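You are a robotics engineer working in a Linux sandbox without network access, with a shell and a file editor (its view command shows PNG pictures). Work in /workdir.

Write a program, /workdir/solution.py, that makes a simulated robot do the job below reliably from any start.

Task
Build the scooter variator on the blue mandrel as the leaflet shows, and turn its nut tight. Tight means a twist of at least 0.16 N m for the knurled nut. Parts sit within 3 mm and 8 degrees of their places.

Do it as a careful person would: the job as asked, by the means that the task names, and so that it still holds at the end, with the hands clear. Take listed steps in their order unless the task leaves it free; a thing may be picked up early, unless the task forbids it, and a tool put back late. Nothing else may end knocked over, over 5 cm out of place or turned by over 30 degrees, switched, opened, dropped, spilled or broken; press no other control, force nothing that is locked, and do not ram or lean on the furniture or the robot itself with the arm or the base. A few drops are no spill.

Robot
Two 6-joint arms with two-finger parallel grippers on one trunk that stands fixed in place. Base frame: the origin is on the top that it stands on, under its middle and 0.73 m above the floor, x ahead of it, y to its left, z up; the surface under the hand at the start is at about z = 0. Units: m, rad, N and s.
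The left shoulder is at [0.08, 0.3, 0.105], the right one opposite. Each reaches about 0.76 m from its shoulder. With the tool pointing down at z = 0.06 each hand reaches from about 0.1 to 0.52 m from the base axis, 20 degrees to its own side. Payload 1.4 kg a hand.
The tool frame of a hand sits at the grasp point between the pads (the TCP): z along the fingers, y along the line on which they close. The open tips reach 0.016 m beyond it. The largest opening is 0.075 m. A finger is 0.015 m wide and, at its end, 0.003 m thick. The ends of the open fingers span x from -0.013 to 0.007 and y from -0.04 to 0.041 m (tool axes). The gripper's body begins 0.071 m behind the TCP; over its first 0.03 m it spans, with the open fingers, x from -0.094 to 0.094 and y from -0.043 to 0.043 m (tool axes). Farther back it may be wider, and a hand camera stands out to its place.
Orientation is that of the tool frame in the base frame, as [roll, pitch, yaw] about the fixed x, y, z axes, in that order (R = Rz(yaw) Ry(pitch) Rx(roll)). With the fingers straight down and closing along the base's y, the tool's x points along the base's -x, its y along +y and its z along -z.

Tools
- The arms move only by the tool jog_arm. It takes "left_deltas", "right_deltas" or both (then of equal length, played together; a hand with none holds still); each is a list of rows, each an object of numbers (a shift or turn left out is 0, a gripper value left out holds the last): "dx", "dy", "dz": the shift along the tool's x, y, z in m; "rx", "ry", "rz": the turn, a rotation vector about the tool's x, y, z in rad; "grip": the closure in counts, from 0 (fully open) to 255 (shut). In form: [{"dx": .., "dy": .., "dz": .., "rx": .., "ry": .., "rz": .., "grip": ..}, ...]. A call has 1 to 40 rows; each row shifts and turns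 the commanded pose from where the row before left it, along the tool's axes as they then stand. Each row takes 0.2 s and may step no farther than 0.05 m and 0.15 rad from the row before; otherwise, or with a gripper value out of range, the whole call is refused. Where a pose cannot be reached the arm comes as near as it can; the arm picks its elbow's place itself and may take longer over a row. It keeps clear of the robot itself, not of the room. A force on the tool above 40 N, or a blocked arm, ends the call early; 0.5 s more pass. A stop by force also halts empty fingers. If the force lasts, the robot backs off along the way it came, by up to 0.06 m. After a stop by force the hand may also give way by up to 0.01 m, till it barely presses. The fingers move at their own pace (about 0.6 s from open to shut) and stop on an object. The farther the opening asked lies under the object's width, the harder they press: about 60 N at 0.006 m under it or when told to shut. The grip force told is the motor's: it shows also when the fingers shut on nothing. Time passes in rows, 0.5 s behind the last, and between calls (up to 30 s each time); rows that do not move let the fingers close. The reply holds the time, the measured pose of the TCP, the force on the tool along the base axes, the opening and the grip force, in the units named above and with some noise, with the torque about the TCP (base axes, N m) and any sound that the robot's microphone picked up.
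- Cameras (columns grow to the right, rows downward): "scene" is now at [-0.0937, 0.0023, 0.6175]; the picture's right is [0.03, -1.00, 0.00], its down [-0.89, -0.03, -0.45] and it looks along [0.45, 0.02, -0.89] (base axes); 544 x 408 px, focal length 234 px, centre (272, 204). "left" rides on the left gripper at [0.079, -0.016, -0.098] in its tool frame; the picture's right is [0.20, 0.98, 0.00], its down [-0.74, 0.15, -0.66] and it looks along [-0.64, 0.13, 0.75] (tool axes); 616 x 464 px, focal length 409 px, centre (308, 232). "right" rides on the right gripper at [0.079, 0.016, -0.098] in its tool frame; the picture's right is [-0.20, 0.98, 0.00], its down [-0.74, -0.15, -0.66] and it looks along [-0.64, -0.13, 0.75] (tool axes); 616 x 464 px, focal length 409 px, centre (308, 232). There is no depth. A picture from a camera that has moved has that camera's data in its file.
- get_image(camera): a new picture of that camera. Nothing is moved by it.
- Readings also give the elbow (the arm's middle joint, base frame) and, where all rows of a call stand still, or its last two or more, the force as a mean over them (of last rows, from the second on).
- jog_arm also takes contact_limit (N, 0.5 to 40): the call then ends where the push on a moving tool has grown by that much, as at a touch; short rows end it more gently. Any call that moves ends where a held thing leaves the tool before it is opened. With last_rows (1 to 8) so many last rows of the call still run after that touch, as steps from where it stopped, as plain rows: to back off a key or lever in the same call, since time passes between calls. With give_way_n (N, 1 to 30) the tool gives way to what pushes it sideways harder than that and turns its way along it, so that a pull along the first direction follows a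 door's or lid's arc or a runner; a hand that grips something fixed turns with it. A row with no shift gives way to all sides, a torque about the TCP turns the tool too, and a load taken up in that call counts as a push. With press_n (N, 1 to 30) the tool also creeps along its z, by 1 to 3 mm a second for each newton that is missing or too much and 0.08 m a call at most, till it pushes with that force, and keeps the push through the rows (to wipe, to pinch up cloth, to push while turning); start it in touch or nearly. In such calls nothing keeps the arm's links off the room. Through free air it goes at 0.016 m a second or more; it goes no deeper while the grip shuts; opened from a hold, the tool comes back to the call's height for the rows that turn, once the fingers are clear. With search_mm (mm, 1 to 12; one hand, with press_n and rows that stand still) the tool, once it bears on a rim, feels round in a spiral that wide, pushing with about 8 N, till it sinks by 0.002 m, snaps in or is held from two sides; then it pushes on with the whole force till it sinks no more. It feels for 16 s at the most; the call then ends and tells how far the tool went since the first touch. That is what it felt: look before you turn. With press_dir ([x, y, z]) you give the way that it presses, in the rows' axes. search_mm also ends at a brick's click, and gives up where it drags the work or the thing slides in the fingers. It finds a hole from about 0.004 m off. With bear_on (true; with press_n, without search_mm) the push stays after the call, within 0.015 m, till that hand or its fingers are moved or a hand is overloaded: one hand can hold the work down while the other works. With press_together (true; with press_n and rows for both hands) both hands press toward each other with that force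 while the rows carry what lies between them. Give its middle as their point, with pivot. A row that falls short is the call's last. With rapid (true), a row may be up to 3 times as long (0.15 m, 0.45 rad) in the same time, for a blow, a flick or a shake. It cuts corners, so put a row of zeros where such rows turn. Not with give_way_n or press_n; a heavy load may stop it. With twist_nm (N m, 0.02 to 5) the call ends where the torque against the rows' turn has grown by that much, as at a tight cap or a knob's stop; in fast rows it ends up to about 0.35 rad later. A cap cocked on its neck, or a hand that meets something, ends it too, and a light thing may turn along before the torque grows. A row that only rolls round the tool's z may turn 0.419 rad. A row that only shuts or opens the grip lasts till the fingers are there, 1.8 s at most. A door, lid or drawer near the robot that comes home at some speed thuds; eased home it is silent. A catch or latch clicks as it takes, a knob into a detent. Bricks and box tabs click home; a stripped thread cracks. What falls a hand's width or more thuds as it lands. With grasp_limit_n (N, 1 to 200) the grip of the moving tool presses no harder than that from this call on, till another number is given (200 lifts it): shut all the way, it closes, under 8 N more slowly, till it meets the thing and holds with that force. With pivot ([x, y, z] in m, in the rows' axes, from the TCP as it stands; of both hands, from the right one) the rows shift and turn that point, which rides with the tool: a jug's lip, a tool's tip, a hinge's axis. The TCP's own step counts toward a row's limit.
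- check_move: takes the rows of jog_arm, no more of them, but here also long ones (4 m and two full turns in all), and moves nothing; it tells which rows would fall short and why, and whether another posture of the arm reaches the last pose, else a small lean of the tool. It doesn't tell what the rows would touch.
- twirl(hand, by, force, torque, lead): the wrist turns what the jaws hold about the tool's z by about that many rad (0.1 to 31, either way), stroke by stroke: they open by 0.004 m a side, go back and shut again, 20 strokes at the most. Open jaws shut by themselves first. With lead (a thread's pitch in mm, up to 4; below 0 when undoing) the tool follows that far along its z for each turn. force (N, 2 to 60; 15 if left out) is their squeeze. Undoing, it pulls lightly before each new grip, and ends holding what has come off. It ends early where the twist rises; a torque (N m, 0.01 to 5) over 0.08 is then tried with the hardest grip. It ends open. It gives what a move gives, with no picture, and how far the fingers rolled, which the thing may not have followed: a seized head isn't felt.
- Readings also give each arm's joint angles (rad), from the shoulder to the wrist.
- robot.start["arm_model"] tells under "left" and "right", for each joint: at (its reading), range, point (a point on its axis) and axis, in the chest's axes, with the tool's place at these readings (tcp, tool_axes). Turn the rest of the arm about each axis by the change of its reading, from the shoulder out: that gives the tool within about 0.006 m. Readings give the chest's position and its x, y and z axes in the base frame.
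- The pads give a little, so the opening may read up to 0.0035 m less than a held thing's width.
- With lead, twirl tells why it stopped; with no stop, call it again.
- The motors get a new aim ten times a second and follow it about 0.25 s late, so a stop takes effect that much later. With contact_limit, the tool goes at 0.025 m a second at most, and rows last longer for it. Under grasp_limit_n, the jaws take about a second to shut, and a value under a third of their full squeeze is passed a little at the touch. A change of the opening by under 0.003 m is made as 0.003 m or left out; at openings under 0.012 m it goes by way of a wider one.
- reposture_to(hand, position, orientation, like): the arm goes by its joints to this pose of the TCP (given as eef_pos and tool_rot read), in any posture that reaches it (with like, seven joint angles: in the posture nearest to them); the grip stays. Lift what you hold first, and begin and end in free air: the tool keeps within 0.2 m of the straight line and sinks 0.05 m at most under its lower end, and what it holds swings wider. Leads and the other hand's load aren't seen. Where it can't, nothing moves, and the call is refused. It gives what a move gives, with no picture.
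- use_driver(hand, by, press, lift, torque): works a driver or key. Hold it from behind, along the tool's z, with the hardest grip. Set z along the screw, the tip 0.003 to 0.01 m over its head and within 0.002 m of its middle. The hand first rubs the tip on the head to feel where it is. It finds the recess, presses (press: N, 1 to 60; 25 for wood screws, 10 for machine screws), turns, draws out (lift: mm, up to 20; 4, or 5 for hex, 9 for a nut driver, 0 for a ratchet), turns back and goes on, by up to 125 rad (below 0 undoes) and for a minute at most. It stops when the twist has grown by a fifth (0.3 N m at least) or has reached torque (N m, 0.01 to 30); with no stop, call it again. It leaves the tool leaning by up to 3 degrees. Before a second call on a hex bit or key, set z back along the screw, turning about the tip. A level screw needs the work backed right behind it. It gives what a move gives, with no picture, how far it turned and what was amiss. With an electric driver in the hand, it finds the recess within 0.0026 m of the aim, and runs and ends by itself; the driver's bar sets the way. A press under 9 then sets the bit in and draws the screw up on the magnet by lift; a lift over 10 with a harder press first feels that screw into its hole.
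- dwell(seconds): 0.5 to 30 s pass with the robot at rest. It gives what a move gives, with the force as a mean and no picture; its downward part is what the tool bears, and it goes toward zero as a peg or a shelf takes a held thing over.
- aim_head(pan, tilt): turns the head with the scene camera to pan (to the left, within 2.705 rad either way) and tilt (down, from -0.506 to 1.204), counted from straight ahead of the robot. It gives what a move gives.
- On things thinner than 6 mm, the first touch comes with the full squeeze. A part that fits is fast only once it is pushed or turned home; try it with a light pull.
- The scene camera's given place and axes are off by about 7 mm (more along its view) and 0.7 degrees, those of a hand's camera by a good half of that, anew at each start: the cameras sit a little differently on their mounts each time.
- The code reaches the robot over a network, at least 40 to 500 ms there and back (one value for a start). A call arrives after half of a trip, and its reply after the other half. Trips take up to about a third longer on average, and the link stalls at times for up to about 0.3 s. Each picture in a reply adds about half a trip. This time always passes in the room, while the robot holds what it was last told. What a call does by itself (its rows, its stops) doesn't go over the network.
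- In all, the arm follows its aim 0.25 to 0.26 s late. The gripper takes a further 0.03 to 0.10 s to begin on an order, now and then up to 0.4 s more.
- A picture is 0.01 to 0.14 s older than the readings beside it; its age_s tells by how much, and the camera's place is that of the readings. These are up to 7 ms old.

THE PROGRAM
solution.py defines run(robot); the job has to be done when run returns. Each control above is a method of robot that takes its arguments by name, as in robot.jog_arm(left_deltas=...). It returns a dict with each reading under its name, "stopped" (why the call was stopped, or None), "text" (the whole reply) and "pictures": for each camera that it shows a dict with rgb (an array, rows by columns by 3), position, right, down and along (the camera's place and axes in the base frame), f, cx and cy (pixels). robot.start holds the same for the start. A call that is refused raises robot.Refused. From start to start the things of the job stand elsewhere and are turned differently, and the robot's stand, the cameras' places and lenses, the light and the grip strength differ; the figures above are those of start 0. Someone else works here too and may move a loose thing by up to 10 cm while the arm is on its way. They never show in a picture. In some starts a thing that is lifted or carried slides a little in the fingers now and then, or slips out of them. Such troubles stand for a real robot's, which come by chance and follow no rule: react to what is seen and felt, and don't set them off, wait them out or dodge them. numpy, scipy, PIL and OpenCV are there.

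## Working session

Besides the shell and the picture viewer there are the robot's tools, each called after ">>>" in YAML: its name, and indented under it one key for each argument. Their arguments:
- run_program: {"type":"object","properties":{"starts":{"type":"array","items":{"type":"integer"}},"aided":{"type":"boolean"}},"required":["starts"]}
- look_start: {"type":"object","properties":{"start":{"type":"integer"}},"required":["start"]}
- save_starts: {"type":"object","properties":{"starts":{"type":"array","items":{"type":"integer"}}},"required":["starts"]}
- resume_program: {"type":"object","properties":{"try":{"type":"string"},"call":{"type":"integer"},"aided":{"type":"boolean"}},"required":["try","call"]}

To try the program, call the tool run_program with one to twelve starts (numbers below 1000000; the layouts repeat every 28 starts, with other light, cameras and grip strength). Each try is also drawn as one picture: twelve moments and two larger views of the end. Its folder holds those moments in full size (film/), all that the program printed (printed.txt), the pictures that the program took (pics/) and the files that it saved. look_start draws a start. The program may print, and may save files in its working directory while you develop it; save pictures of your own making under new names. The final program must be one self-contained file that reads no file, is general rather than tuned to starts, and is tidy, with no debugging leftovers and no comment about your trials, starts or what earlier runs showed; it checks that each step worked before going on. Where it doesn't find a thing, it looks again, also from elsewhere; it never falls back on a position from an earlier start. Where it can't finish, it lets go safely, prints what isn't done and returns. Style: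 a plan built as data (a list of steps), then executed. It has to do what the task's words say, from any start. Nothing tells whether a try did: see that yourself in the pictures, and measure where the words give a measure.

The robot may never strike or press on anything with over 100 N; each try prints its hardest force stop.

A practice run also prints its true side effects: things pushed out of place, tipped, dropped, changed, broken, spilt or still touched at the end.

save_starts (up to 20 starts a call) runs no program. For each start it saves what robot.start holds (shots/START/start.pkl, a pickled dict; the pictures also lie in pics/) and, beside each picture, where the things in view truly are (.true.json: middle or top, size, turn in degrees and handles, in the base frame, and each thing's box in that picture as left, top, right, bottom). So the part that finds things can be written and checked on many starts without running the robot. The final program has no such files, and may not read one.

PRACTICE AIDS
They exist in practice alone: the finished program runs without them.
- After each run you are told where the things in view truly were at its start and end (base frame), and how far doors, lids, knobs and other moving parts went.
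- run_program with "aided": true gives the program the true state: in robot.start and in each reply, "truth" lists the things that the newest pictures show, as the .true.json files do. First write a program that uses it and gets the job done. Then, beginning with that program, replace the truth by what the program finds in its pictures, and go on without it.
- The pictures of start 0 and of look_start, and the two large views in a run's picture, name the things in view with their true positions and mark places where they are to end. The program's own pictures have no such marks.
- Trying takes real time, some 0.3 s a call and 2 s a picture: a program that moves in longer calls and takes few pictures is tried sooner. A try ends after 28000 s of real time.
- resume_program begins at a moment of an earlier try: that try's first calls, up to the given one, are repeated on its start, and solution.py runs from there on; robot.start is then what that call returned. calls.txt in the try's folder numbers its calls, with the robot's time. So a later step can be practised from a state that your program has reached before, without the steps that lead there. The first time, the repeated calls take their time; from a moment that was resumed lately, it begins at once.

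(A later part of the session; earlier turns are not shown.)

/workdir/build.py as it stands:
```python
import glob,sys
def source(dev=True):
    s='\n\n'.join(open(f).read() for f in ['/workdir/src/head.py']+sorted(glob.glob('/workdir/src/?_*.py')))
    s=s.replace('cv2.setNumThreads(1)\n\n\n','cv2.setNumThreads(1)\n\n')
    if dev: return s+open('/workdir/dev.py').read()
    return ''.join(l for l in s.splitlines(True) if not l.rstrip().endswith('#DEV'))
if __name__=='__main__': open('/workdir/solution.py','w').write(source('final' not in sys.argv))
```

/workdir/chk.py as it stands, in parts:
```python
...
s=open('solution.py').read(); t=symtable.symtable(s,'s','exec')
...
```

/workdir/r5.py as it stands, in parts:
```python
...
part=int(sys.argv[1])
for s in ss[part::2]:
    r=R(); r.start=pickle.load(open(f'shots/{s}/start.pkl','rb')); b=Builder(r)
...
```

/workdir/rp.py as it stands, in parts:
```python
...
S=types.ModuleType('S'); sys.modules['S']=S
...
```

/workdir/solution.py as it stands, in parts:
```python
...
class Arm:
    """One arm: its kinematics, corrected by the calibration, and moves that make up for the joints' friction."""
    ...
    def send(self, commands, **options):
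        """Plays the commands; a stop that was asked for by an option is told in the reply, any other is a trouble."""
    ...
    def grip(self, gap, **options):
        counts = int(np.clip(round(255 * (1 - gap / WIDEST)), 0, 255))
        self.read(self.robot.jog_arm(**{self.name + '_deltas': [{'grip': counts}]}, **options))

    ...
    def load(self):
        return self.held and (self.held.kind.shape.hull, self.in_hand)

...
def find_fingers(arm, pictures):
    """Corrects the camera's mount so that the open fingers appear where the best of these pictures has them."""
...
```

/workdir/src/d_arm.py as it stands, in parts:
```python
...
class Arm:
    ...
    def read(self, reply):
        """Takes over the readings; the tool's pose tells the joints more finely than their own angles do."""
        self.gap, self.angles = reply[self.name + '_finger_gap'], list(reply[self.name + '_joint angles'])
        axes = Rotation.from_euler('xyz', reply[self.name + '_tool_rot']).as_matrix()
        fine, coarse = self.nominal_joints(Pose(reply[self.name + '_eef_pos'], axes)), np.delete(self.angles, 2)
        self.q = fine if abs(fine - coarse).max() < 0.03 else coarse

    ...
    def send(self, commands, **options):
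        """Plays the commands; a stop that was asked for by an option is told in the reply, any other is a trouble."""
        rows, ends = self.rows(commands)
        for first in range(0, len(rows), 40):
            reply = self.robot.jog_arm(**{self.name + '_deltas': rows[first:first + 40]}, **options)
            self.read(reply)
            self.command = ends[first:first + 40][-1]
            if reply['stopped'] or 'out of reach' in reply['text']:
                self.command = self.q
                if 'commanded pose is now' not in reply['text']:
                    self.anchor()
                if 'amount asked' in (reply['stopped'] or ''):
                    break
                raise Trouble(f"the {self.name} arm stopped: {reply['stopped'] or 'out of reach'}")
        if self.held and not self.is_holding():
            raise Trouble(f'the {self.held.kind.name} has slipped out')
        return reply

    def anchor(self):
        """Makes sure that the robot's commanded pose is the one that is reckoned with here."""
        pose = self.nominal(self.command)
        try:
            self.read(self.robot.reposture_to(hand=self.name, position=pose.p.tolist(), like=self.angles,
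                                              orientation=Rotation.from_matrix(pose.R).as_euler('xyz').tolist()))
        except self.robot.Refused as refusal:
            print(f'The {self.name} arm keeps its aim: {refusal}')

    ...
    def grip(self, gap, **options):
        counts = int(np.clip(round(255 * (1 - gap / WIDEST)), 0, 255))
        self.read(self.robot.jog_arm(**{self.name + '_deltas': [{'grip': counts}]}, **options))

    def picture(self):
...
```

View /workdir/v/m.png

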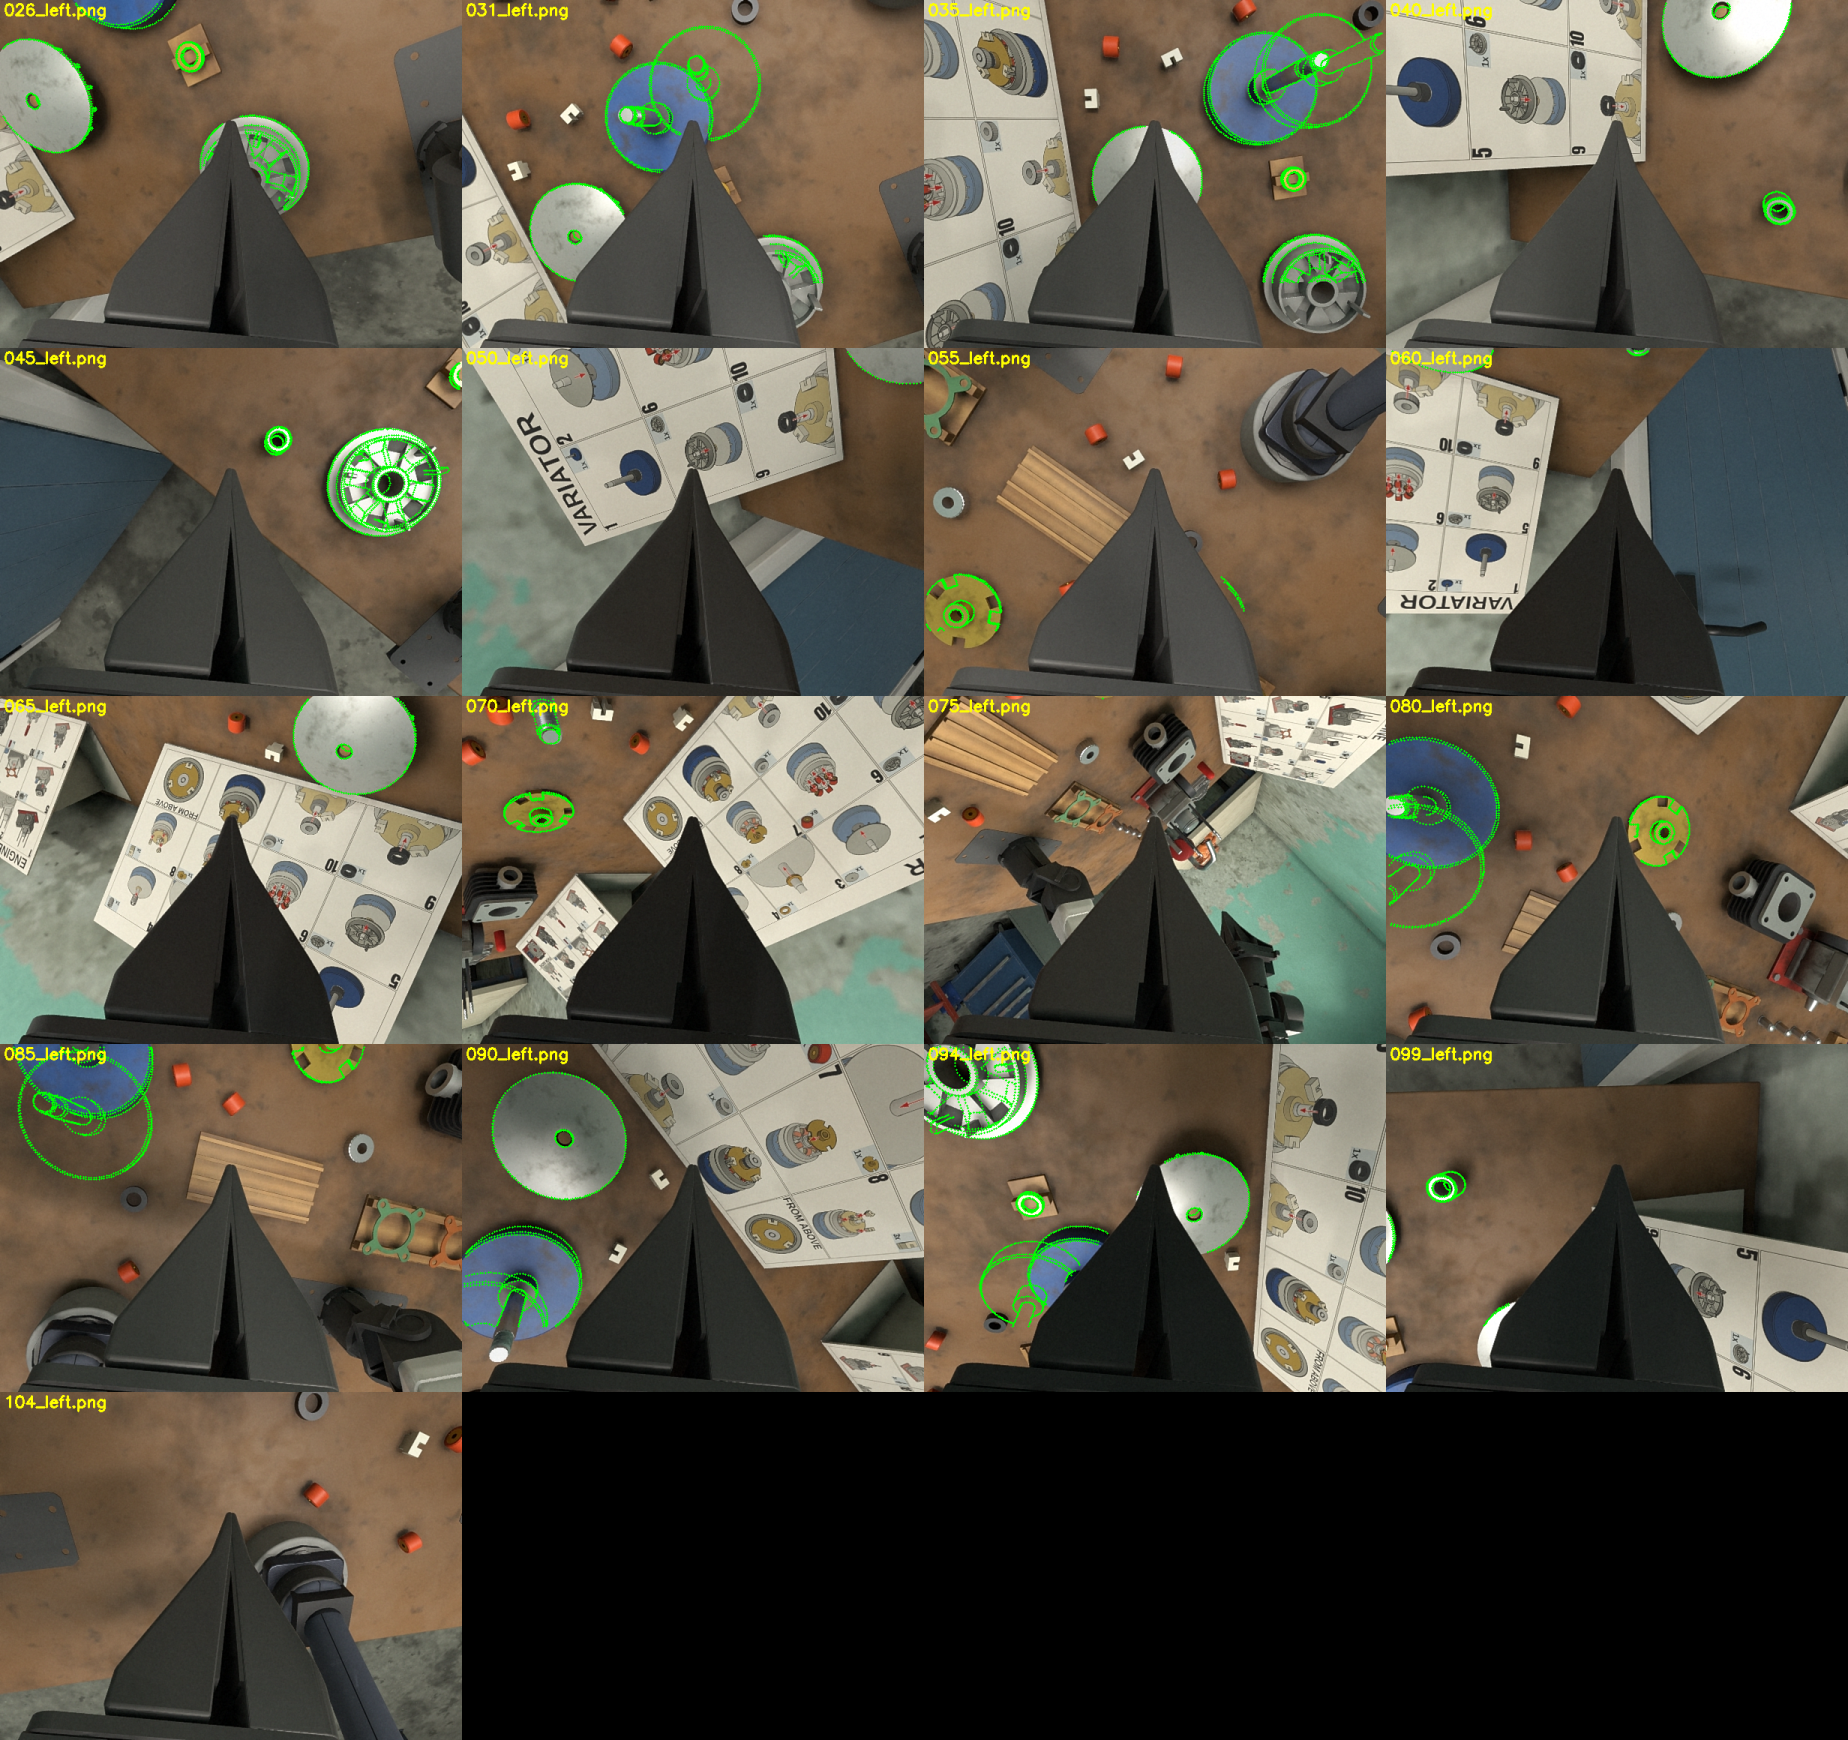

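```bash
cd /workdir && sed -n 1,80p dev.py; ls runs/030_start204 | head; grep -il "force" runs/0[23]*/printed.txt | head; grep -v "s \(jog_arm\|get_image\|check_move\|reposture_to\|dwell\)$" runs/031_start246/calls.txt | head
```

```text
# ================= development harness (not in the final file)
import pickle, sys, time, io, os
np.set_printoptions(precision=1, suppress=True, linewidth=220)
_LOG = []
def note(*a):
    with open('notes.txt', 'a') as f: print(f'[{_R.n if _R else 0} {_R.clock if _R else 0:.0f}]', *a, file=f)
_R = None
def joints(tag, arm, *a):
    if _R:
        with open('joints.pkl', 'ab') as f: pickle.dump((tag, _R.n, arm.name, arm.q, arm.command, bool(arm.held) and arm.held.kind.name, *a), f)
class _P(pickle.Pickler):
    def persistent_id(self, o):
        if isinstance(o, _Robot): return 'robot'
        if type(o).__name__ == 'Kind': return 'kind:' + o.name
        if isinstance(o, type) and globals().get(o.__name__) is o: return 'class:' + o.__name__
    def reducer_override(self, o):
        if globals().get(type(o).__name__) is type(o) and type(o).__name__ in ('Pose', 'Arm', 'View', 'Part', 'Bench', 'Builder', 'Grid'):
            return object.__new__, (type(o),), o.__dict__
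        return NotImplemented
class _U(pickle.Unpickler):
    def persistent_load(self, k):
        if k == 'robot': return _R
        if k.startswith('kind:'): return [x for x in globals().values() if type(x).__name__ == 'Kind' and x.name == k[5:]][0]
        return globals()[k[6:]]
def dump(name, o):
    with open(name + '.pkl', 'wb') as f: _P(f).dump(o)
def undump(path):
    with open(path, 'rb') as f: return _U(f).load()
class _Robot:
    def __init__(s, r): s.r, s.start, s.Refused, s.n, s.clock, s.truth = r, r.start, r.Refused, 0, 0, None
    def __getattr__(s, k):
        def call(**kw):
            s.n += 1
            o = getattr(s.r, k)(**kw); s.clock = o.get('clock', s.clock); s.last = o
            if o.get('truth'): s.truth = o['truth']
            tail = o['text'].split('head pan')[-1].split('\n', 1)[1:] if 'head pan' in o['text'] else [o['text'][:80]]
            with open('texts.txt', 'a') as f: print(s.n, s.clock, k, o['text'].split('clock')[0][:300].replace('\n', ' | ') if 'clock' in o['text'] else '', '||', ''.join(tail)[:400].replace('\n', ' | '), [x[:600] for x in o['text'].split('\n') if 'sound' in x or 'heard' in x or 'short' in x or 'of reach' in x] or '', file=f)
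            return o
        return call
import json, glob
CFG = json.load(open('/workdir/cfg.json')) if os.path.exists('/workdir/cfg.json') else {}
def start_number(): return int(os.getcwd().split('start')[-1].split('_')[0])
def cached(job):
    path = f'/workdir/cache/{start_number()}.pkl'
    if not CFG.get('cache') or not os.path.exists(path): return False
    arms, job.bench, job.middle = undump(path); job.grid = Grid((-0.05, job.middle - 0.45), (0.72, 0.85), 2 * MM)
    for a, b in zip(job.arms, arms): a.offsets, a.shift, a.mount, a.bench_tint = b.offsets, b.shift, b.mount, b.bench_tint
    for p in job.bench.parts: p.staged = False; job.bench.ground = np.r_[job.bench.ground, p.middle[None, :2]] if p.kind in KIT else job.bench.ground
    job.bench.clutter = np.r_[job.bench.clutter, beyond_survey(job.middle)]
    job.begin_stack()
    return True
def checkpoint(job, number):
    if number == 0:
        job.first = 0
        if CFG.get('resume'):
            job = undump('/workdir/runs/' + CFG['resume']); _R.n = job.calls
            for a in job.arms: a.read(_R.start) if 'left_eef_pos' in _R.start else 0
    elif number > job.first:
        job.first, job.calls = number, _R.n; dump(f'job{number}_call{_R.n}', job)
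    if number >= job.first: note('=====', number, PLAN[number].name)
    return None if number > CFG.get('last', 99) else job
def overlay(view, shape, pose, screens=(), zoom=300, pad=14):
    uv = view.project(pose(shape.hull.corners)); lo = np.clip(uv.min(0) - pad, 0, view.size - 30).astype(int); hi = np.clip(uv.max(0) + pad, lo + 30, view.size).astype(int)
    im = view.rgb[lo[1]:hi[1], lo[0]:hi[0], ::-1]; im = (255 * (im / max(120, np.percentile(im, 99.5))).clip(0, 1) ** .7).astype(np.uint8); z = zoom / max(im.shape[:2]); im = cv2.resize(im, None, fx=z, fy=z, interpolation=cv2.INTER_CUBIC)
    for u in (view.project(pose(visible_edges(shape, pose, view, screens)[0])) - lo + .5) * z - .5: cv2.circle(im, tuple(np.round(u * 4).astype(int)), 3, (255, 0, 255), -1, cv2.LINE_AA, 2)
    return im[::-1, ::-1].copy()
def show(tag, view, thing, found, screens=(), before=None):
    shape = thing.kind.shape if hasattr(thing, 'kind') else thing; before = before or thing.pose; name = thing.kind.name if hasattr(thing, 'kind') else ''
    d = np.r_[(found.pose(shape.middle) - before(shape.middle)) * 1e3, (found.pose - before)[3:] / DEG]
    if tag == 'hold': d = np.r_[d[:3] @ view.tool.R, d[3:] @ view.tool.R]
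    note(tag, name, round(found.score, 2), found.count, d)
    if not _R: return
    os.makedirs('ov', exist_ok=True); im = overlay(view, shape, found.pose, screens, 380); cv2.putText(im, f'{_R.n} {tag} {found.score:.2f}', (3, 14), 0, .5, (0, 255, 255)); cv2.imwrite(f'ov/{_R.n:04d}_{tag}.jpg', im)
    if CFG.get('views'): dump(f'ov/{_R.n:04d}_{tag}', (view, thing if name else None, found.pose, before))
    for t in (_R.truth or []) if name and tag != 'stack' else []:
        if name in t['name'] and 'rest' not in t['name'] and norm(found.pose(shape.middle) - t['centre']) < .03: note('   truth', (found.pose(shape.middle) - t['centre']) * 1e3, 'tilt', t['tilt'], round(angle_between(found.pose.R[:, 2], UP) / DEG, 1), 'yaw', t['yaw'], round(found.pose.yaw / DEG, 1))
_run = run
def run(robot):
cache.pkl
calls.txt
film
film.png
job10_call511.pkl
job11_call549.pkl
job12_call588.pkl
job13_call667.pkl
job14_call683.pkl
job15_call722.pkl
```

View /workdir/runs/031_start246/film.png

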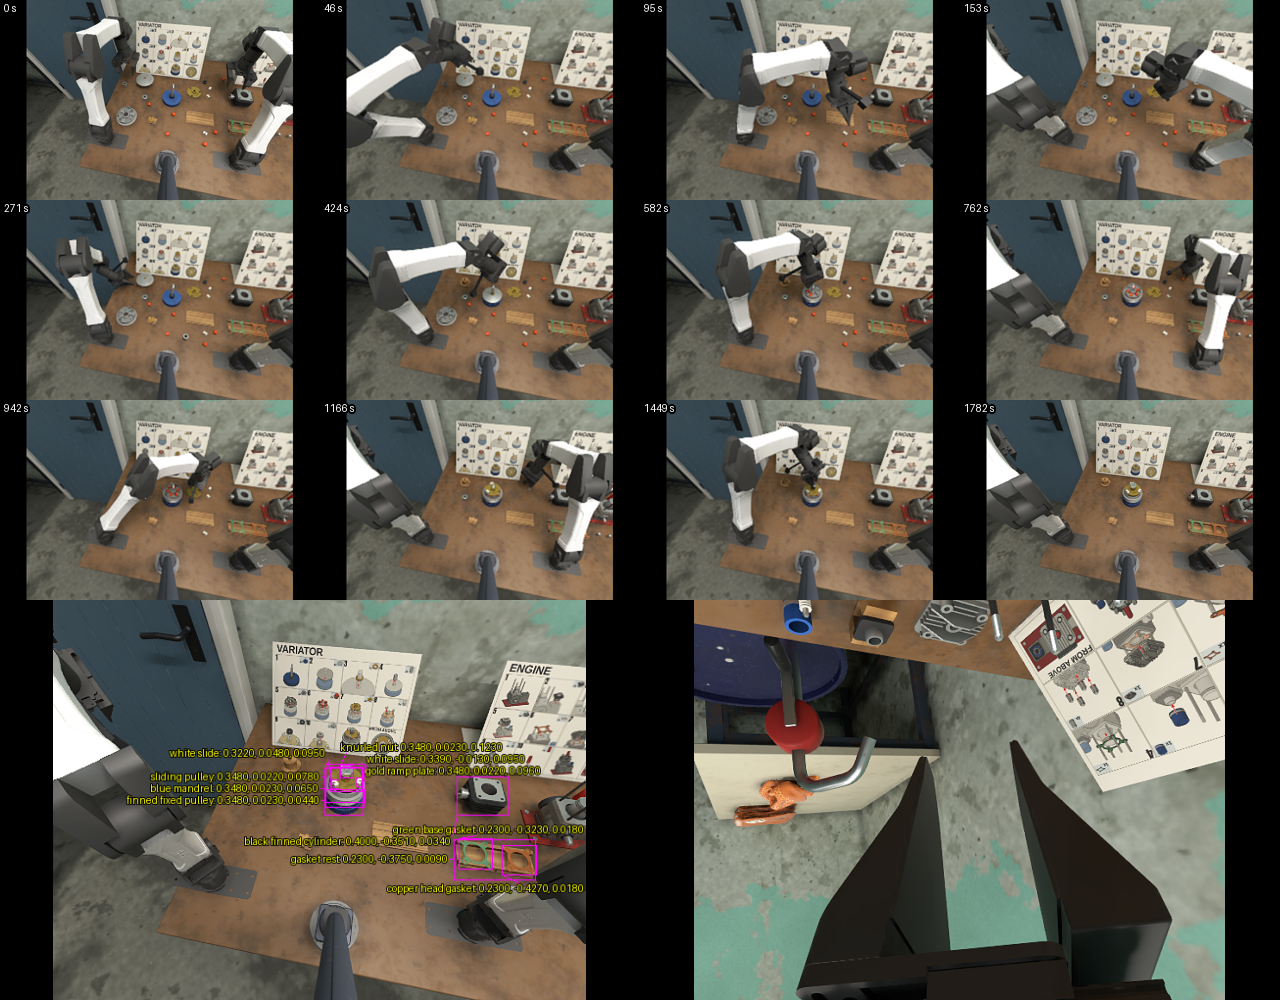

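```bash
cd /workdir && cat runs/0[123]*/texts.txt | grep -i "stop" | sed -E 's/^[0-9]+ [0-9.]+ //; s/[0-9]+(\.[0-9]+)?/N/g' | cut -c1-260 | sort | uniq -c | sort -rn | head -20; cat runs/0[123]*/texts.txt | grep -i "stop" | grep -v "amount asked" | cut -c1-420 | head -12; grep -n "" runs/031_start246/calls.txt | awk '{t=$2; d=t-p; p=t; if ($4=="jog_arm" && d<1.3) printf "%s:%.1f ", $1,d}' | fold -w 200
```

```text
    231 jog_arm  || stops so far: N 
    185 jog_arm  || stops so far: N, the hardest at N N 
    119 jog_arm  || stopped in row N (left hand): the torque grew by the amount asked; the commanded pose is now the measured one 
     47 reposture_to  || stops so far: N 
     18 reposture_to  || stops so far: N, the hardest at N N 
      5 jog_arm  || stopped in row N (left hand): the held thing left the tool; the commanded pose is now the measured one 
      4 dwell  || stops so far: N, the hardest at N N 
      4 dwell  || stops so far: N 
      2 jog_arm  || stops so far: N, the hardest at N N | stopped in row N (left hand): the torque grew by the amount asked; the commanded pose is now the measured one 
      2 jog_arm  || stops so far: N | stopped in row N (left hand): the torque grew by the amount asked; the commanded pose is now the measured one 
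      1 jog_arm stopped in row N (left hand): the held thing left the tool; the commanded pose is now the measured one 
      1 jog_arm  || stops so far: N, the hardest at N N | stopped in row N (right hand): the force on the tool passed its limit at N N (the readings are from after the stop); the commanded pose is now the measured one 
      1 jog_arm  || stops so far: N | stopped in row N (right hand): the arm was blocked; the commanded pose is now the measured one ['left hand out of reach, approached as far as the arm can: row N (row N: the arm would meet the other arm; short by N m and N rad)']
      1 jog_arm  || heard: thud | stopped in row N (left hand): the held thing left the tool; the commanded pose is now the measured one ['heard: thud']
207 373.8 jog_arm stopped in row 4 (left hand): the held thing left the tool; the commanded pose is now the measured one 
661 1122.6 jog_arm  || stops so far: 1, the hardest at 46 N | stopped in row 12 (right hand): the force on the tool passed its limit at 46 N (the readings are from after the stop); the commanded pose is now the measured one 
662 1124.4 dwell  || stops so far: 1, the hardest at 46 N 
663 1126.1 dwell  || stops so far: 1, the hardest at 46 N 
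665 1129.2 jog_arm  || stops so far: 1, the hardest at 46 N 
666 1130.2 reposture_to  || stops so far: 1, the hardest at 46 N 
667 1131.4 jog_arm  || stops so far: 1, the hardest at 46 N 
669 1135.9 jog_arm  || stops so far: 1, the hardest at 46 N 
670 1136.8 reposture_to  || stops so far: 1, the hardest at 46 N 
673 1139.4 jog_arm  || stops so far: 1, the hardest at 46 N 
674 1140.4 reposture_to  || stops so far: 1, the hardest at 46 N 
677 1148.7 jog_arm  || stops so far: 1, the hardest at 46 N 
3:3:0.9 11:11:0.9 166:166:1.1 178:178:1.0 187:187:1.1 223:223:1.2 253:253:1.1 257:257:1.2 265:265:1.1 286:286:1.0 293:293:0.9 343:343:1.2 378:378:1.1 398:398:1.0 405:405:1.2 412:412:1.1 430:430:1.1 43
5:435:1.2 444:444:1.1 467:467:0.8 470:470:1.1 495:495:1.1 502:502:1.1 523:523:1.2 535:535:1.0 557:557:1.1 570:570:1.1 590:590:1.0 599:599:1.1 610:610:1.3 614:614:1.1 634:634:1.1 687:687:1.0 720:720:0.
9 728:728:1.1 756:756:1.0 763:763:1.0 782:782:1.1 792:792:1.0 826:826:1.0 833:833:1.1 852:852:1.1 863:863:1.0 886:886:1.1 895:895:1.1 917:917:1.0 955:955:1.2 956:956:1.1 961:961:1.3 970:970:1.1 977:97
7:1.1 983:983:1.1 990:990:1.1 996:996:1.1 1002:1002:1.1 1009:1009:1.1 1015:1015:1.1 1021:1021:1.1 1028:1028:1.1 1034:1034:1.0 1040:1040:1.1 1046:1046:1.1 1052:1052:1.1 1058:1058:1.1 1066:1066:1.1 1070
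:1070:1.1 1072:1072:1.3 
```

```bash
cd /workdir && tail -150 runs/031_start246/calls.txt | awk '{t=$2; d=t-p; p=t; printf "%s:%s:%.1f ", $1,substr($4,1,3),d}' | fold -w 200; echo; cat src/j_plan.py
```

```text
927:jog:1322.4 928:get:0.2 929:jog:3.2 930:jog:1.6 931:jog:1.5 932:jog:1.8 933:jog:1.6 934:get:0.2 935:jog:3.1 936:jog:1.5 937:che:0.2 938:jog:3.0 939:rep:0.8 940:jog:1.7 941:get:0.1 942:jog:2.0 943:j
og:1.6 944:jog:2.3 945:get:0.1 946:che:0.5 947:jog:3.0 948:rep:0.9 949:get:0.1 950:jog:2.3 951:jog:1.6 952:get:0.2 953:jog:3.3 954:jog:4.8 955:jog:1.2 956:jog:1.1 957:jog:4.4 958:jog:1.5 959:get:0.2 9
60:jog:2.7 961:jog:1.3 962:che:0.3 963:jog:3.2 964:rep:0.9 965:jog:1.4 966:get:0.2 967:jog:3.3 968:jog:1.7 969:jog:10.8 970:jog:1.1 971:jog:7.3 972:rep:0.9 973:get:0.1 974:jog:3.4 975:jog:1.7 976:jog:
9.8 977:jog:1.1 978:jog:7.3 979:rep:0.8 980:get:0.2 981:jog:3.3 982:jog:12.1 983:jog:1.1 984:jog:7.2 985:rep:0.9 986:get:0.2 987:jog:3.4 988:jog:1.6 989:jog:12.1 990:jog:1.1 991:jog:7.3 992:rep:0.8 99
3:get:0.2 994:jog:3.4 995:jog:10.0 996:jog:1.1 997:jog:7.3 998:rep:0.8 999:get:0.2 1000:jog:3.2 1001:jog:11.2 1002:jog:1.1 1003:jog:7.2 1004:rep:0.9 1005:get:0.2 1006:jog:3.4 1007:jog:1.5 1008:jog:12.
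1 1009:jog:1.1 1010:jog:7.2 1011:rep:0.9 1012:get:0.1 1013:jog:3.5 1014:jog:10.8 1015:jog:1.1 1016:jog:7.3 1017:rep:0.8 1018:get:0.2 1019:jog:3.6 1020:jog:10.4 1021:jog:1.1 1022:jog:7.3 1023:rep:0.8 1
024:get:0.2 1025:jog:4.7 1026:jog:1.6 1027:jog:10.1 1028:jog:1.1 1029:jog:7.3 1030:rep:0.9 1031:get:0.1 1032:jog:4.2 1033:jog:12.5 1034:jog:1.0 1035:jog:7.3 1036:rep:0.9 1037:get:0.2 1038:jog:4.3 1039
:jog:10.1 1040:jog:1.1 1041:jog:7.3 1042:rep:0.9 1043:get:0.2 1044:jog:4.2 1045:jog:11.2 1046:jog:1.1 1047:jog:7.3 1048:rep:1.0 1049:get:0.2 1050:jog:4.4 1051:jog:11.7 1052:jog:1.1 1053:jog:7.3 1054:r
ep:0.9 1055:get:0.1 1056:jog:4.3 1057:jog:9.9 1058:jog:1.1 1059:jog:6.1 1060:rep:0.9 1061:get:0.1 1062:jog:4.5 1063:jog:1.7 1064:jog:1.8 1065:jog:2.8 1066:jog:1.1 1067:jog:2.1 1068:rep:0.9 1069:dwe:1.
6 1070:jog:1.1 1071:jog:1.9 1072:jog:1.3 1073:che:0.3 1074:jog:4.6 1075:rep:0.9 1076:dwe:1.7 
# ---------------------------------------------------------------- choosing grips

Hold = namedtuple('Hold', 'cost tool spare part', defaults=(None,))
Plan = namedtuple('Plan', 'cost grip pick place')
Goal = namedtuple('Goal', 'poses lift drop', defaults=(12 * MM,))
HAND_CORNERS = np.concatenate([hull.corners for hull in HAND])
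OPENING, LET_GO = 12 * MM, 6 * MM


def narrowed(goal, pose):
    return goal._replace(poses=Pose.stack([pose]))


def entry(tool, kind):
    """The shift from a grip to where the open fingers are clear of the part."""
    if kind is FIXED_PULLEY:
        return -unit(tool.R[..., 2] * [1, 1, 0]) * 20 * MM
    return (min(kind.shape.height, 20 * MM) + 12 * MM) * UP


def strain(arm, tools, shifts):
    """How awkward these tool poses, and the same shifted, are for the arm; infinite where it cannot take them."""
    joints = [arm.joints(tools.shifted(shift)) for shift in shifts]
    leeway = np.min([arm.leeway(q) for q in joints], 0)
    cost = 0.4 * fade(leeway, 0.25, 0.0) + 0.04 * abs(joints[0][..., 5]) + 0.1 * abs(joints[0][..., 4] - np.pi / 2)
    for mishap in arm.mishaps:
        cost = cost + 0.6 * (norm(tools.p - mishap.p) < 20 * MM) * fade((tools.R * mishap.R).sum((-1, -2)), 2.3, 3)
    low = tools.p[..., 2] + (tools.R[..., 2, :] @ HAND_CORNERS.T).min(-1) < 3 * MM
    elbow = np.min([q[..., 2] for q in joints], 0)
    return np.where((leeway > 0.0) & (elbow > 0.62) & ~low, cost + 0.5 * fade(elbow, 0.9, 0.4), np.inf)


def best_hold(arm, costs, tools, judge, limit):
    """The cheapest of the tool poses, once the judge has added its cost (and any spare height) to each."""
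    best = Hold(limit, None, 0.0)
    for k in np.argsort(costs):
        if costs[k] >= best.cost:
            break
        cost, spare = judge(tools[k])
        if costs[k] + cost < best.cost and not arm.is_barred(tools[k]):
            best = Hold(costs[k] + cost, tools[k], spare)
    return best


def crowding(room):
    return 0.5 * fade(room, 4 * MM, 0.8 * MM) if room > 0.8 * MM else np.inf


def is_roomy(arm, tool, width, obstacles):
    q = arm.joints(tool)
    return arm.leeway(q) > 0 and arm.clearance(q, width + OPENING, obstacles) > 0


def nearby(obstacles, place):
    return obstacles[norm(obstacles[:, :2] - place[:2]) < 0.33]


def plan_place(arm, grip, goal, obstacles, limit=np.inf):
    """How to put the part, held with this grip, at one of the goal's poses; it may be let go a little above."""
    def judge(tool):
        for spare in np.array([0, 1.5, 3, 5, 8, 12, 17, 23]) * MM:
            if spare <= goal.drop:
                room = arm.clearance(arm.joints(tool.raised(spare)), grip.width + LET_GO, obstacles)
                if room > 0.8 * MM:
                    above = (arm.clearance(arm.joints(tool.raised(goal.lift * share)), grip.width + LET_GO, obstacles)
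                             for share in (0.35, 0.7, 1))
                    return crowding(min(room, *above)) + spare / 0.02, spare
        return np.inf, 0.0

    tools = goal.poses @ grip.tool
    best = best_hold(arm, strain(arm, tools, (0, goal.lift * UP)), tools, judge, limit)
    return best._replace(part=best.tool and best.tool @ grip.tool.inv())


def plainest_place(arm, kind, goal, obstacles):
    """The best of the plain grips for putting a part at the goal, as a plan without a pick."""
    best = Plan(3.0, None, None, None)
    for grip in kind.grips:
        if grip.cost < 0.3 and (place := plan_place(arm, grip, goal, obstacles, best.cost - grip.cost)).tool:
            best = Plan(grip.cost + place.cost, grip, None, place)
    return best


def picks(arm, kind, pose, grip):
    """The strains and the tool poses of all the ways to take a part with this grip."""
    tools = pose @ kind.likenesses @ grip.tool
    return strain(arm, tools, (0, entry(tools, kind), 35 * MM * UP)), tools


def plan_pick(arm, kind, pose, grip, obstacles, limit=np.inf):
    """How to take a part with this grip; the part's own skin is among the obstacles."""
    def judge(tool):
        q, outside = arm.joints(tool), arm.joints(tool.shifted(entry(tool, kind)))
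        room = arm.clearance(q, grip.width + OPENING, obstacles)
        if room > 0.8 * MM and arm.clearance(q, grip.width + 5 * MM, obstacles) > 0:
            return crowding(min(room, arm.clearance(outside, grip.width + OPENING, obstacles) - 2 * MM)), 0.0
        return np.inf, 0.0

    return best_hold(arm, *picks(arm, kind, pose, grip), judge, limit)


def can_pick(arm, kind, pose, obstacles, limit=np.inf):
    around = nearby(np.r_[obstacles, pose(kind.shape.skin)], pose.p)
    return any(plan_pick(arm, kind, pose, grip, around, limit - grip.cost).tool for grip in kind.grips)


def plan_move(arm, kind, pose, goal, obstacles, limit=3.0):
    """The best way for this arm to take a part from its pose to the goal; None if there is none."""
    around_pick = nearby(np.r_[obstacles, pose(kind.shape.skin)], pose.p)
    around_place = nearby(obstacles, goal.poses.p.mean(0))
    places = [strain(arm, goal.poses @ grip.tool, (0, goal.lift * UP)).min() for grip in kind.grips]
    least = [grip.cost + picks(arm, kind, pose, grip)[0].min() + place for grip, place in zip(kind.grips, places)]
    best = Plan(limit, None, None, None)
    for k in np.argsort(least):
        if least[k] >= best.cost - 0.05:
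            break
        grip = kind.grips[k]
        pick = plan_pick(arm, kind, pose, grip, around_pick, best.cost - grip.cost - places[k])
        place = pick.tool and plan_place(arm, grip, goal, around_place, best.cost - grip.cost - pick.cost)
        if place and place.tool:
            best = Plan(grip.cost + pick.cost + place.cost, grip, pick, place)
    return best if best.grip else None
```

```bash
cd /workdir && python - <<'E'
p='src/d_arm.py'; s=open(p).read()
a='''                self.command = self.q
                if 'commanded pose is now' not in reply['text']:
                    self.anchor()
                if 'amount asked' in'''
b='''                self.stay(reply)
                if 'amount asked' in'''
assert s.count(a)==1; s=s.replace(a,b)
a='''    def anchor(self):
'''
b='''    def stay(self, reply):
        """Aims at the place where a move was cut short."""
        self.command = self.q
        if 'commanded pose is now' not in reply['text']:
            self.anchor()

    def anchor(self):
'''
assert s.count(a)==1; s=s.replace(a,b)
a='''        self.read(self.robot.jog_arm(**{self.name + '_deltas': [{'grip': counts}]}, **options))
'''
b='''        reply = self.robot.jog_arm(**{self.name + '_deltas': [{'grip': counts}]}, **options)
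        self.read(reply)
        if reply['stopped']:
            print(f"The {self.name} hand was stopped in a change of grip: {reply['stopped']}.")
            self.stay(reply)
'''
assert s.count(a)==1; s=s.replace(a,b)
open(p,'w').write(s)
E
python build.py final && python chk.py | grep -v "unused local\|attr? self C"; diff bak/solution_final_A.py solution.py
```

```text
unused globals ['all_round', 'fin_grip', 'run']
unused defs ['run']
long lines []
620,622c620
<                 self.command = self.q
<                 if 'commanded pose is now' not in reply['text']:
<                     self.anchor()
---
>                 self.stay(reply)
629a628,633
>     def stay(self, reply):
>         """Aims at the place where a move was cut short."""
>         self.command = self.q
>         if 'commanded pose is now' not in reply['text']:
>             self.anchor()
> 
727c731,735
<         self.read(self.robot.jog_arm(**{self.name + '_deltas': [{'grip': counts}]}, **options))
---
>         reply = self.robot.jog_arm(**{self.name + '_deltas': [{'grip': counts}]}, **options)
>         self.read(reply)
>         if reply['stopped']:
>             print(f"The {self.name} hand was stopped in a change of grip: {reply['stopped']}.")
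>             self.stay(reply)
1035,1036c1043,1045
<         poses = [Pose(unit(TIPS - view.camera.p) * depth * MM) for depth in range(-12, 13, 2)]
<         fits.append(locate(fingers, poses, [view], 12 * MM, freedom((3, 3, 3), (0.4, 0.4, 0.4)), axes=view.camera.R.T[:2]))
---
>         fits += [locate(fingers, [Pose(unit(TIPS - view.camera.p) * depth * MM)], [view], 14 * MM,
>                         freedom((3, 3, 3), (0.4, 0.4, 0.4)), axes=view.camera.R.T[:2], count=2)
>                  for depth in range(-32, 33, 2)]
1038,1039c1047,1049
<     if best.score > 0.5:
<         arm.mount = arm.rough_mount = best.pose.inv() @ arm.given_mount
---
>     if best.score < 0.48:
>         raise Trouble(f'the {arm.name} fingers are not seen')
>     arm.mount = arm.rough_mount = best.pose.inv() @ arm.given_mount
```

>>> save_starts:
  starts: [400,401,402,404,405,406,407,408,409,410,411,412,413,414,415,416,417,418,419,420]

```text
shots/400: start.pkl, pics/000_scene.true.json, pics/000_right.true.json, pics/000_left.true.json
shots/401: start.pkl, pics/000_scene.true.json, pics/000_right.true.json, pics/000_left.true.json
shots/402: start.pkl, pics/000_scene.true.json, pics/000_right.true.json, pics/000_left.true.json
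shots/404: start.pkl, pics/000_scene.true.json, pics/000_right.true.json, pics/000_left.true.json
shots/405: start.pkl, pics/000_scene.true.json, pics/000_right.true.json, pics/000_left.true.json
shots/406: start.pkl, pics/000_scene.true.json, pics/000_right.true.json, pics/000_left.true.json
shots/407: start.pkl, pics/000_scene.true.json, pics/000_right.true.json, pics/000_left.true.json
shots/408: start.pkl, pics/000_scene.true.json, pics/000_right.true.json, pics/000_left.true.json
shots/409: start.pkl, pics/000_scene.true.json, pics/000_right.true.json, pics/000_left.true.json
shots/410: start.pkl, pics/000_scene.true.json, pics/000_right.true.json, pics/000_left.true.json
shots/411: start.pkl, pics/000_scene.true.json, pics/000_right.true.json, pics/000_left.true.json
shots/412: start.pkl, pics/000_scene.true.json, pics/000_right.true.json, pics/000_left.true.json
shots/413: start.pkl, pics/000_scene.true.json, pics/000_right.true.json, pics/000_left.true.json
shots/414: start.pkl, pics/000_scene.true.json, pics/000_right.true.json, pics/000_left.true.json
shots/415: start.pkl, pics/000_scene.true.json, pics/000_right.true.json, pics/000_left.true.json
shots/416: start.pkl, pics/000_scene.true.json, pics/000_right.true.json, pics/000_left.true.json
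shots/417: start.pkl, pics/000_scene.true.json, pics/000_right.true.json, pics/000_left.true.json
shots/418: start.pkl, pics/000_scene.true.json, pics/000_right.true.json, pics/000_left.true.json
shots/419: start.pkl, pics/000_scene.true.json, pics/000_right.true.json, pics/000_left.true.json
shots/420: start.pkl, pics/000_scene.true.json, pics/000_right.true.json, pics/000_left.true.json
```

```bash
cd /workdir && sed -i 's/^for s in ss\[part::2\]:/for s in [x for x in ss if x>=400][part::2]:/' r5.py && (timeout 200 python r5.py 0 > o1.txt &  timeout 200 python r5.py 1 > o2.txt; wait); cat o1.txt o2.txt | sort -k6,6n | head -5; cat o1.txt o2.txt | sort -k10,10nr | head -4; cat o1.txt o2.txt | wc -l
python - <<'E'
import importlib.util,pickle,types
spec=importlib.util.spec_from_file_location('sol','/workdir/solution.py'); S=importlib.util.module_from_spec(spec); spec.loader.exec_module(S)
st=pickle.load(open('/workdir/shots/224/start.pkl','rb'))
class R:
    start=st
    class Refused(Exception): pass
    stop=None
    def jog_arm(s,**k): return {**st,'stopped':s.stop,'text':'x; the commanded pose is now the measured one' if s.stop else ''}
r=R(); a=S.Arm(r,'left'); a.grip(0); r.stop='force'; a.grip(0.03)
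try: a.send([a.q+0.01])
except S.Trouble as t: print('T',t)
S.find_fingers(a,[st['pictures']['left']]); print((a.mount-a.given_mount).round(4))
E
```

```text
412 left old 0.72 new 0.72 far 0.37 diff 0.0 [4.9 2.7 1.3] [-5.2  3.   4.3] 1.6s
400 left old 0.76 new 0.76 far 0.41 diff 0.0 [-0.2  2.4 -3. ] [ 7.8 -0.3 -5.9] 1.5s
406 left old 0.76 new 0.76 far 0.38 diff 0.0 [-3.7 -1.4 -1.7] [-2.6  7.4  4.6] 1.6s
417 left old 0.76 new 0.76 far 0.42 diff 0.0 [-3.8 -1.6  3. ] [ 8.5 -2.7 -1.1] 1.5s
402 left old 0.77 new 0.77 far 0.42 diff 0.0 [-5.2 -0.6  4.9] [ 4.6 -0.1  3.8] 1.4s
416 right old 0.80 new 0.80 far 0.50 diff 0.1 [ 1.  -1.7 -4.7] [ 1.6 -0.8  7.2] 1.6s
400 left old 0.76 new 0.76 far 0.41 diff 0.0 [-0.2  2.4 -3. ] [ 7.8 -0.3 -5.9] 1.5s
400 right old 0.82 new 0.82 far 0.42 diff 0.0 [-0.4 -1.1 11.2] [ 9.3 -2.3  3.2] 1.5s
401 left old 0.81 new 0.81 far 0.48 diff 0.0 [ 3.1  1.5 -6.5] [-3.  -9.1  0.6] 1.6s
40
The left hand was stopped in a change of grip: force.
T the left arm stopped: force
[-0.0104  0.005   0.0111  0.0064  0.0002  0.0023]
```

```bash
cd /workdir && cp solution.py bak/solution_final_B.py && cp -r src bak/src_final_B && md5sum solution.py && grep -c "DEV" solution.py
```

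```text
0c5e25a36bb031e30554309ca59a88f3  solution.py
0
```

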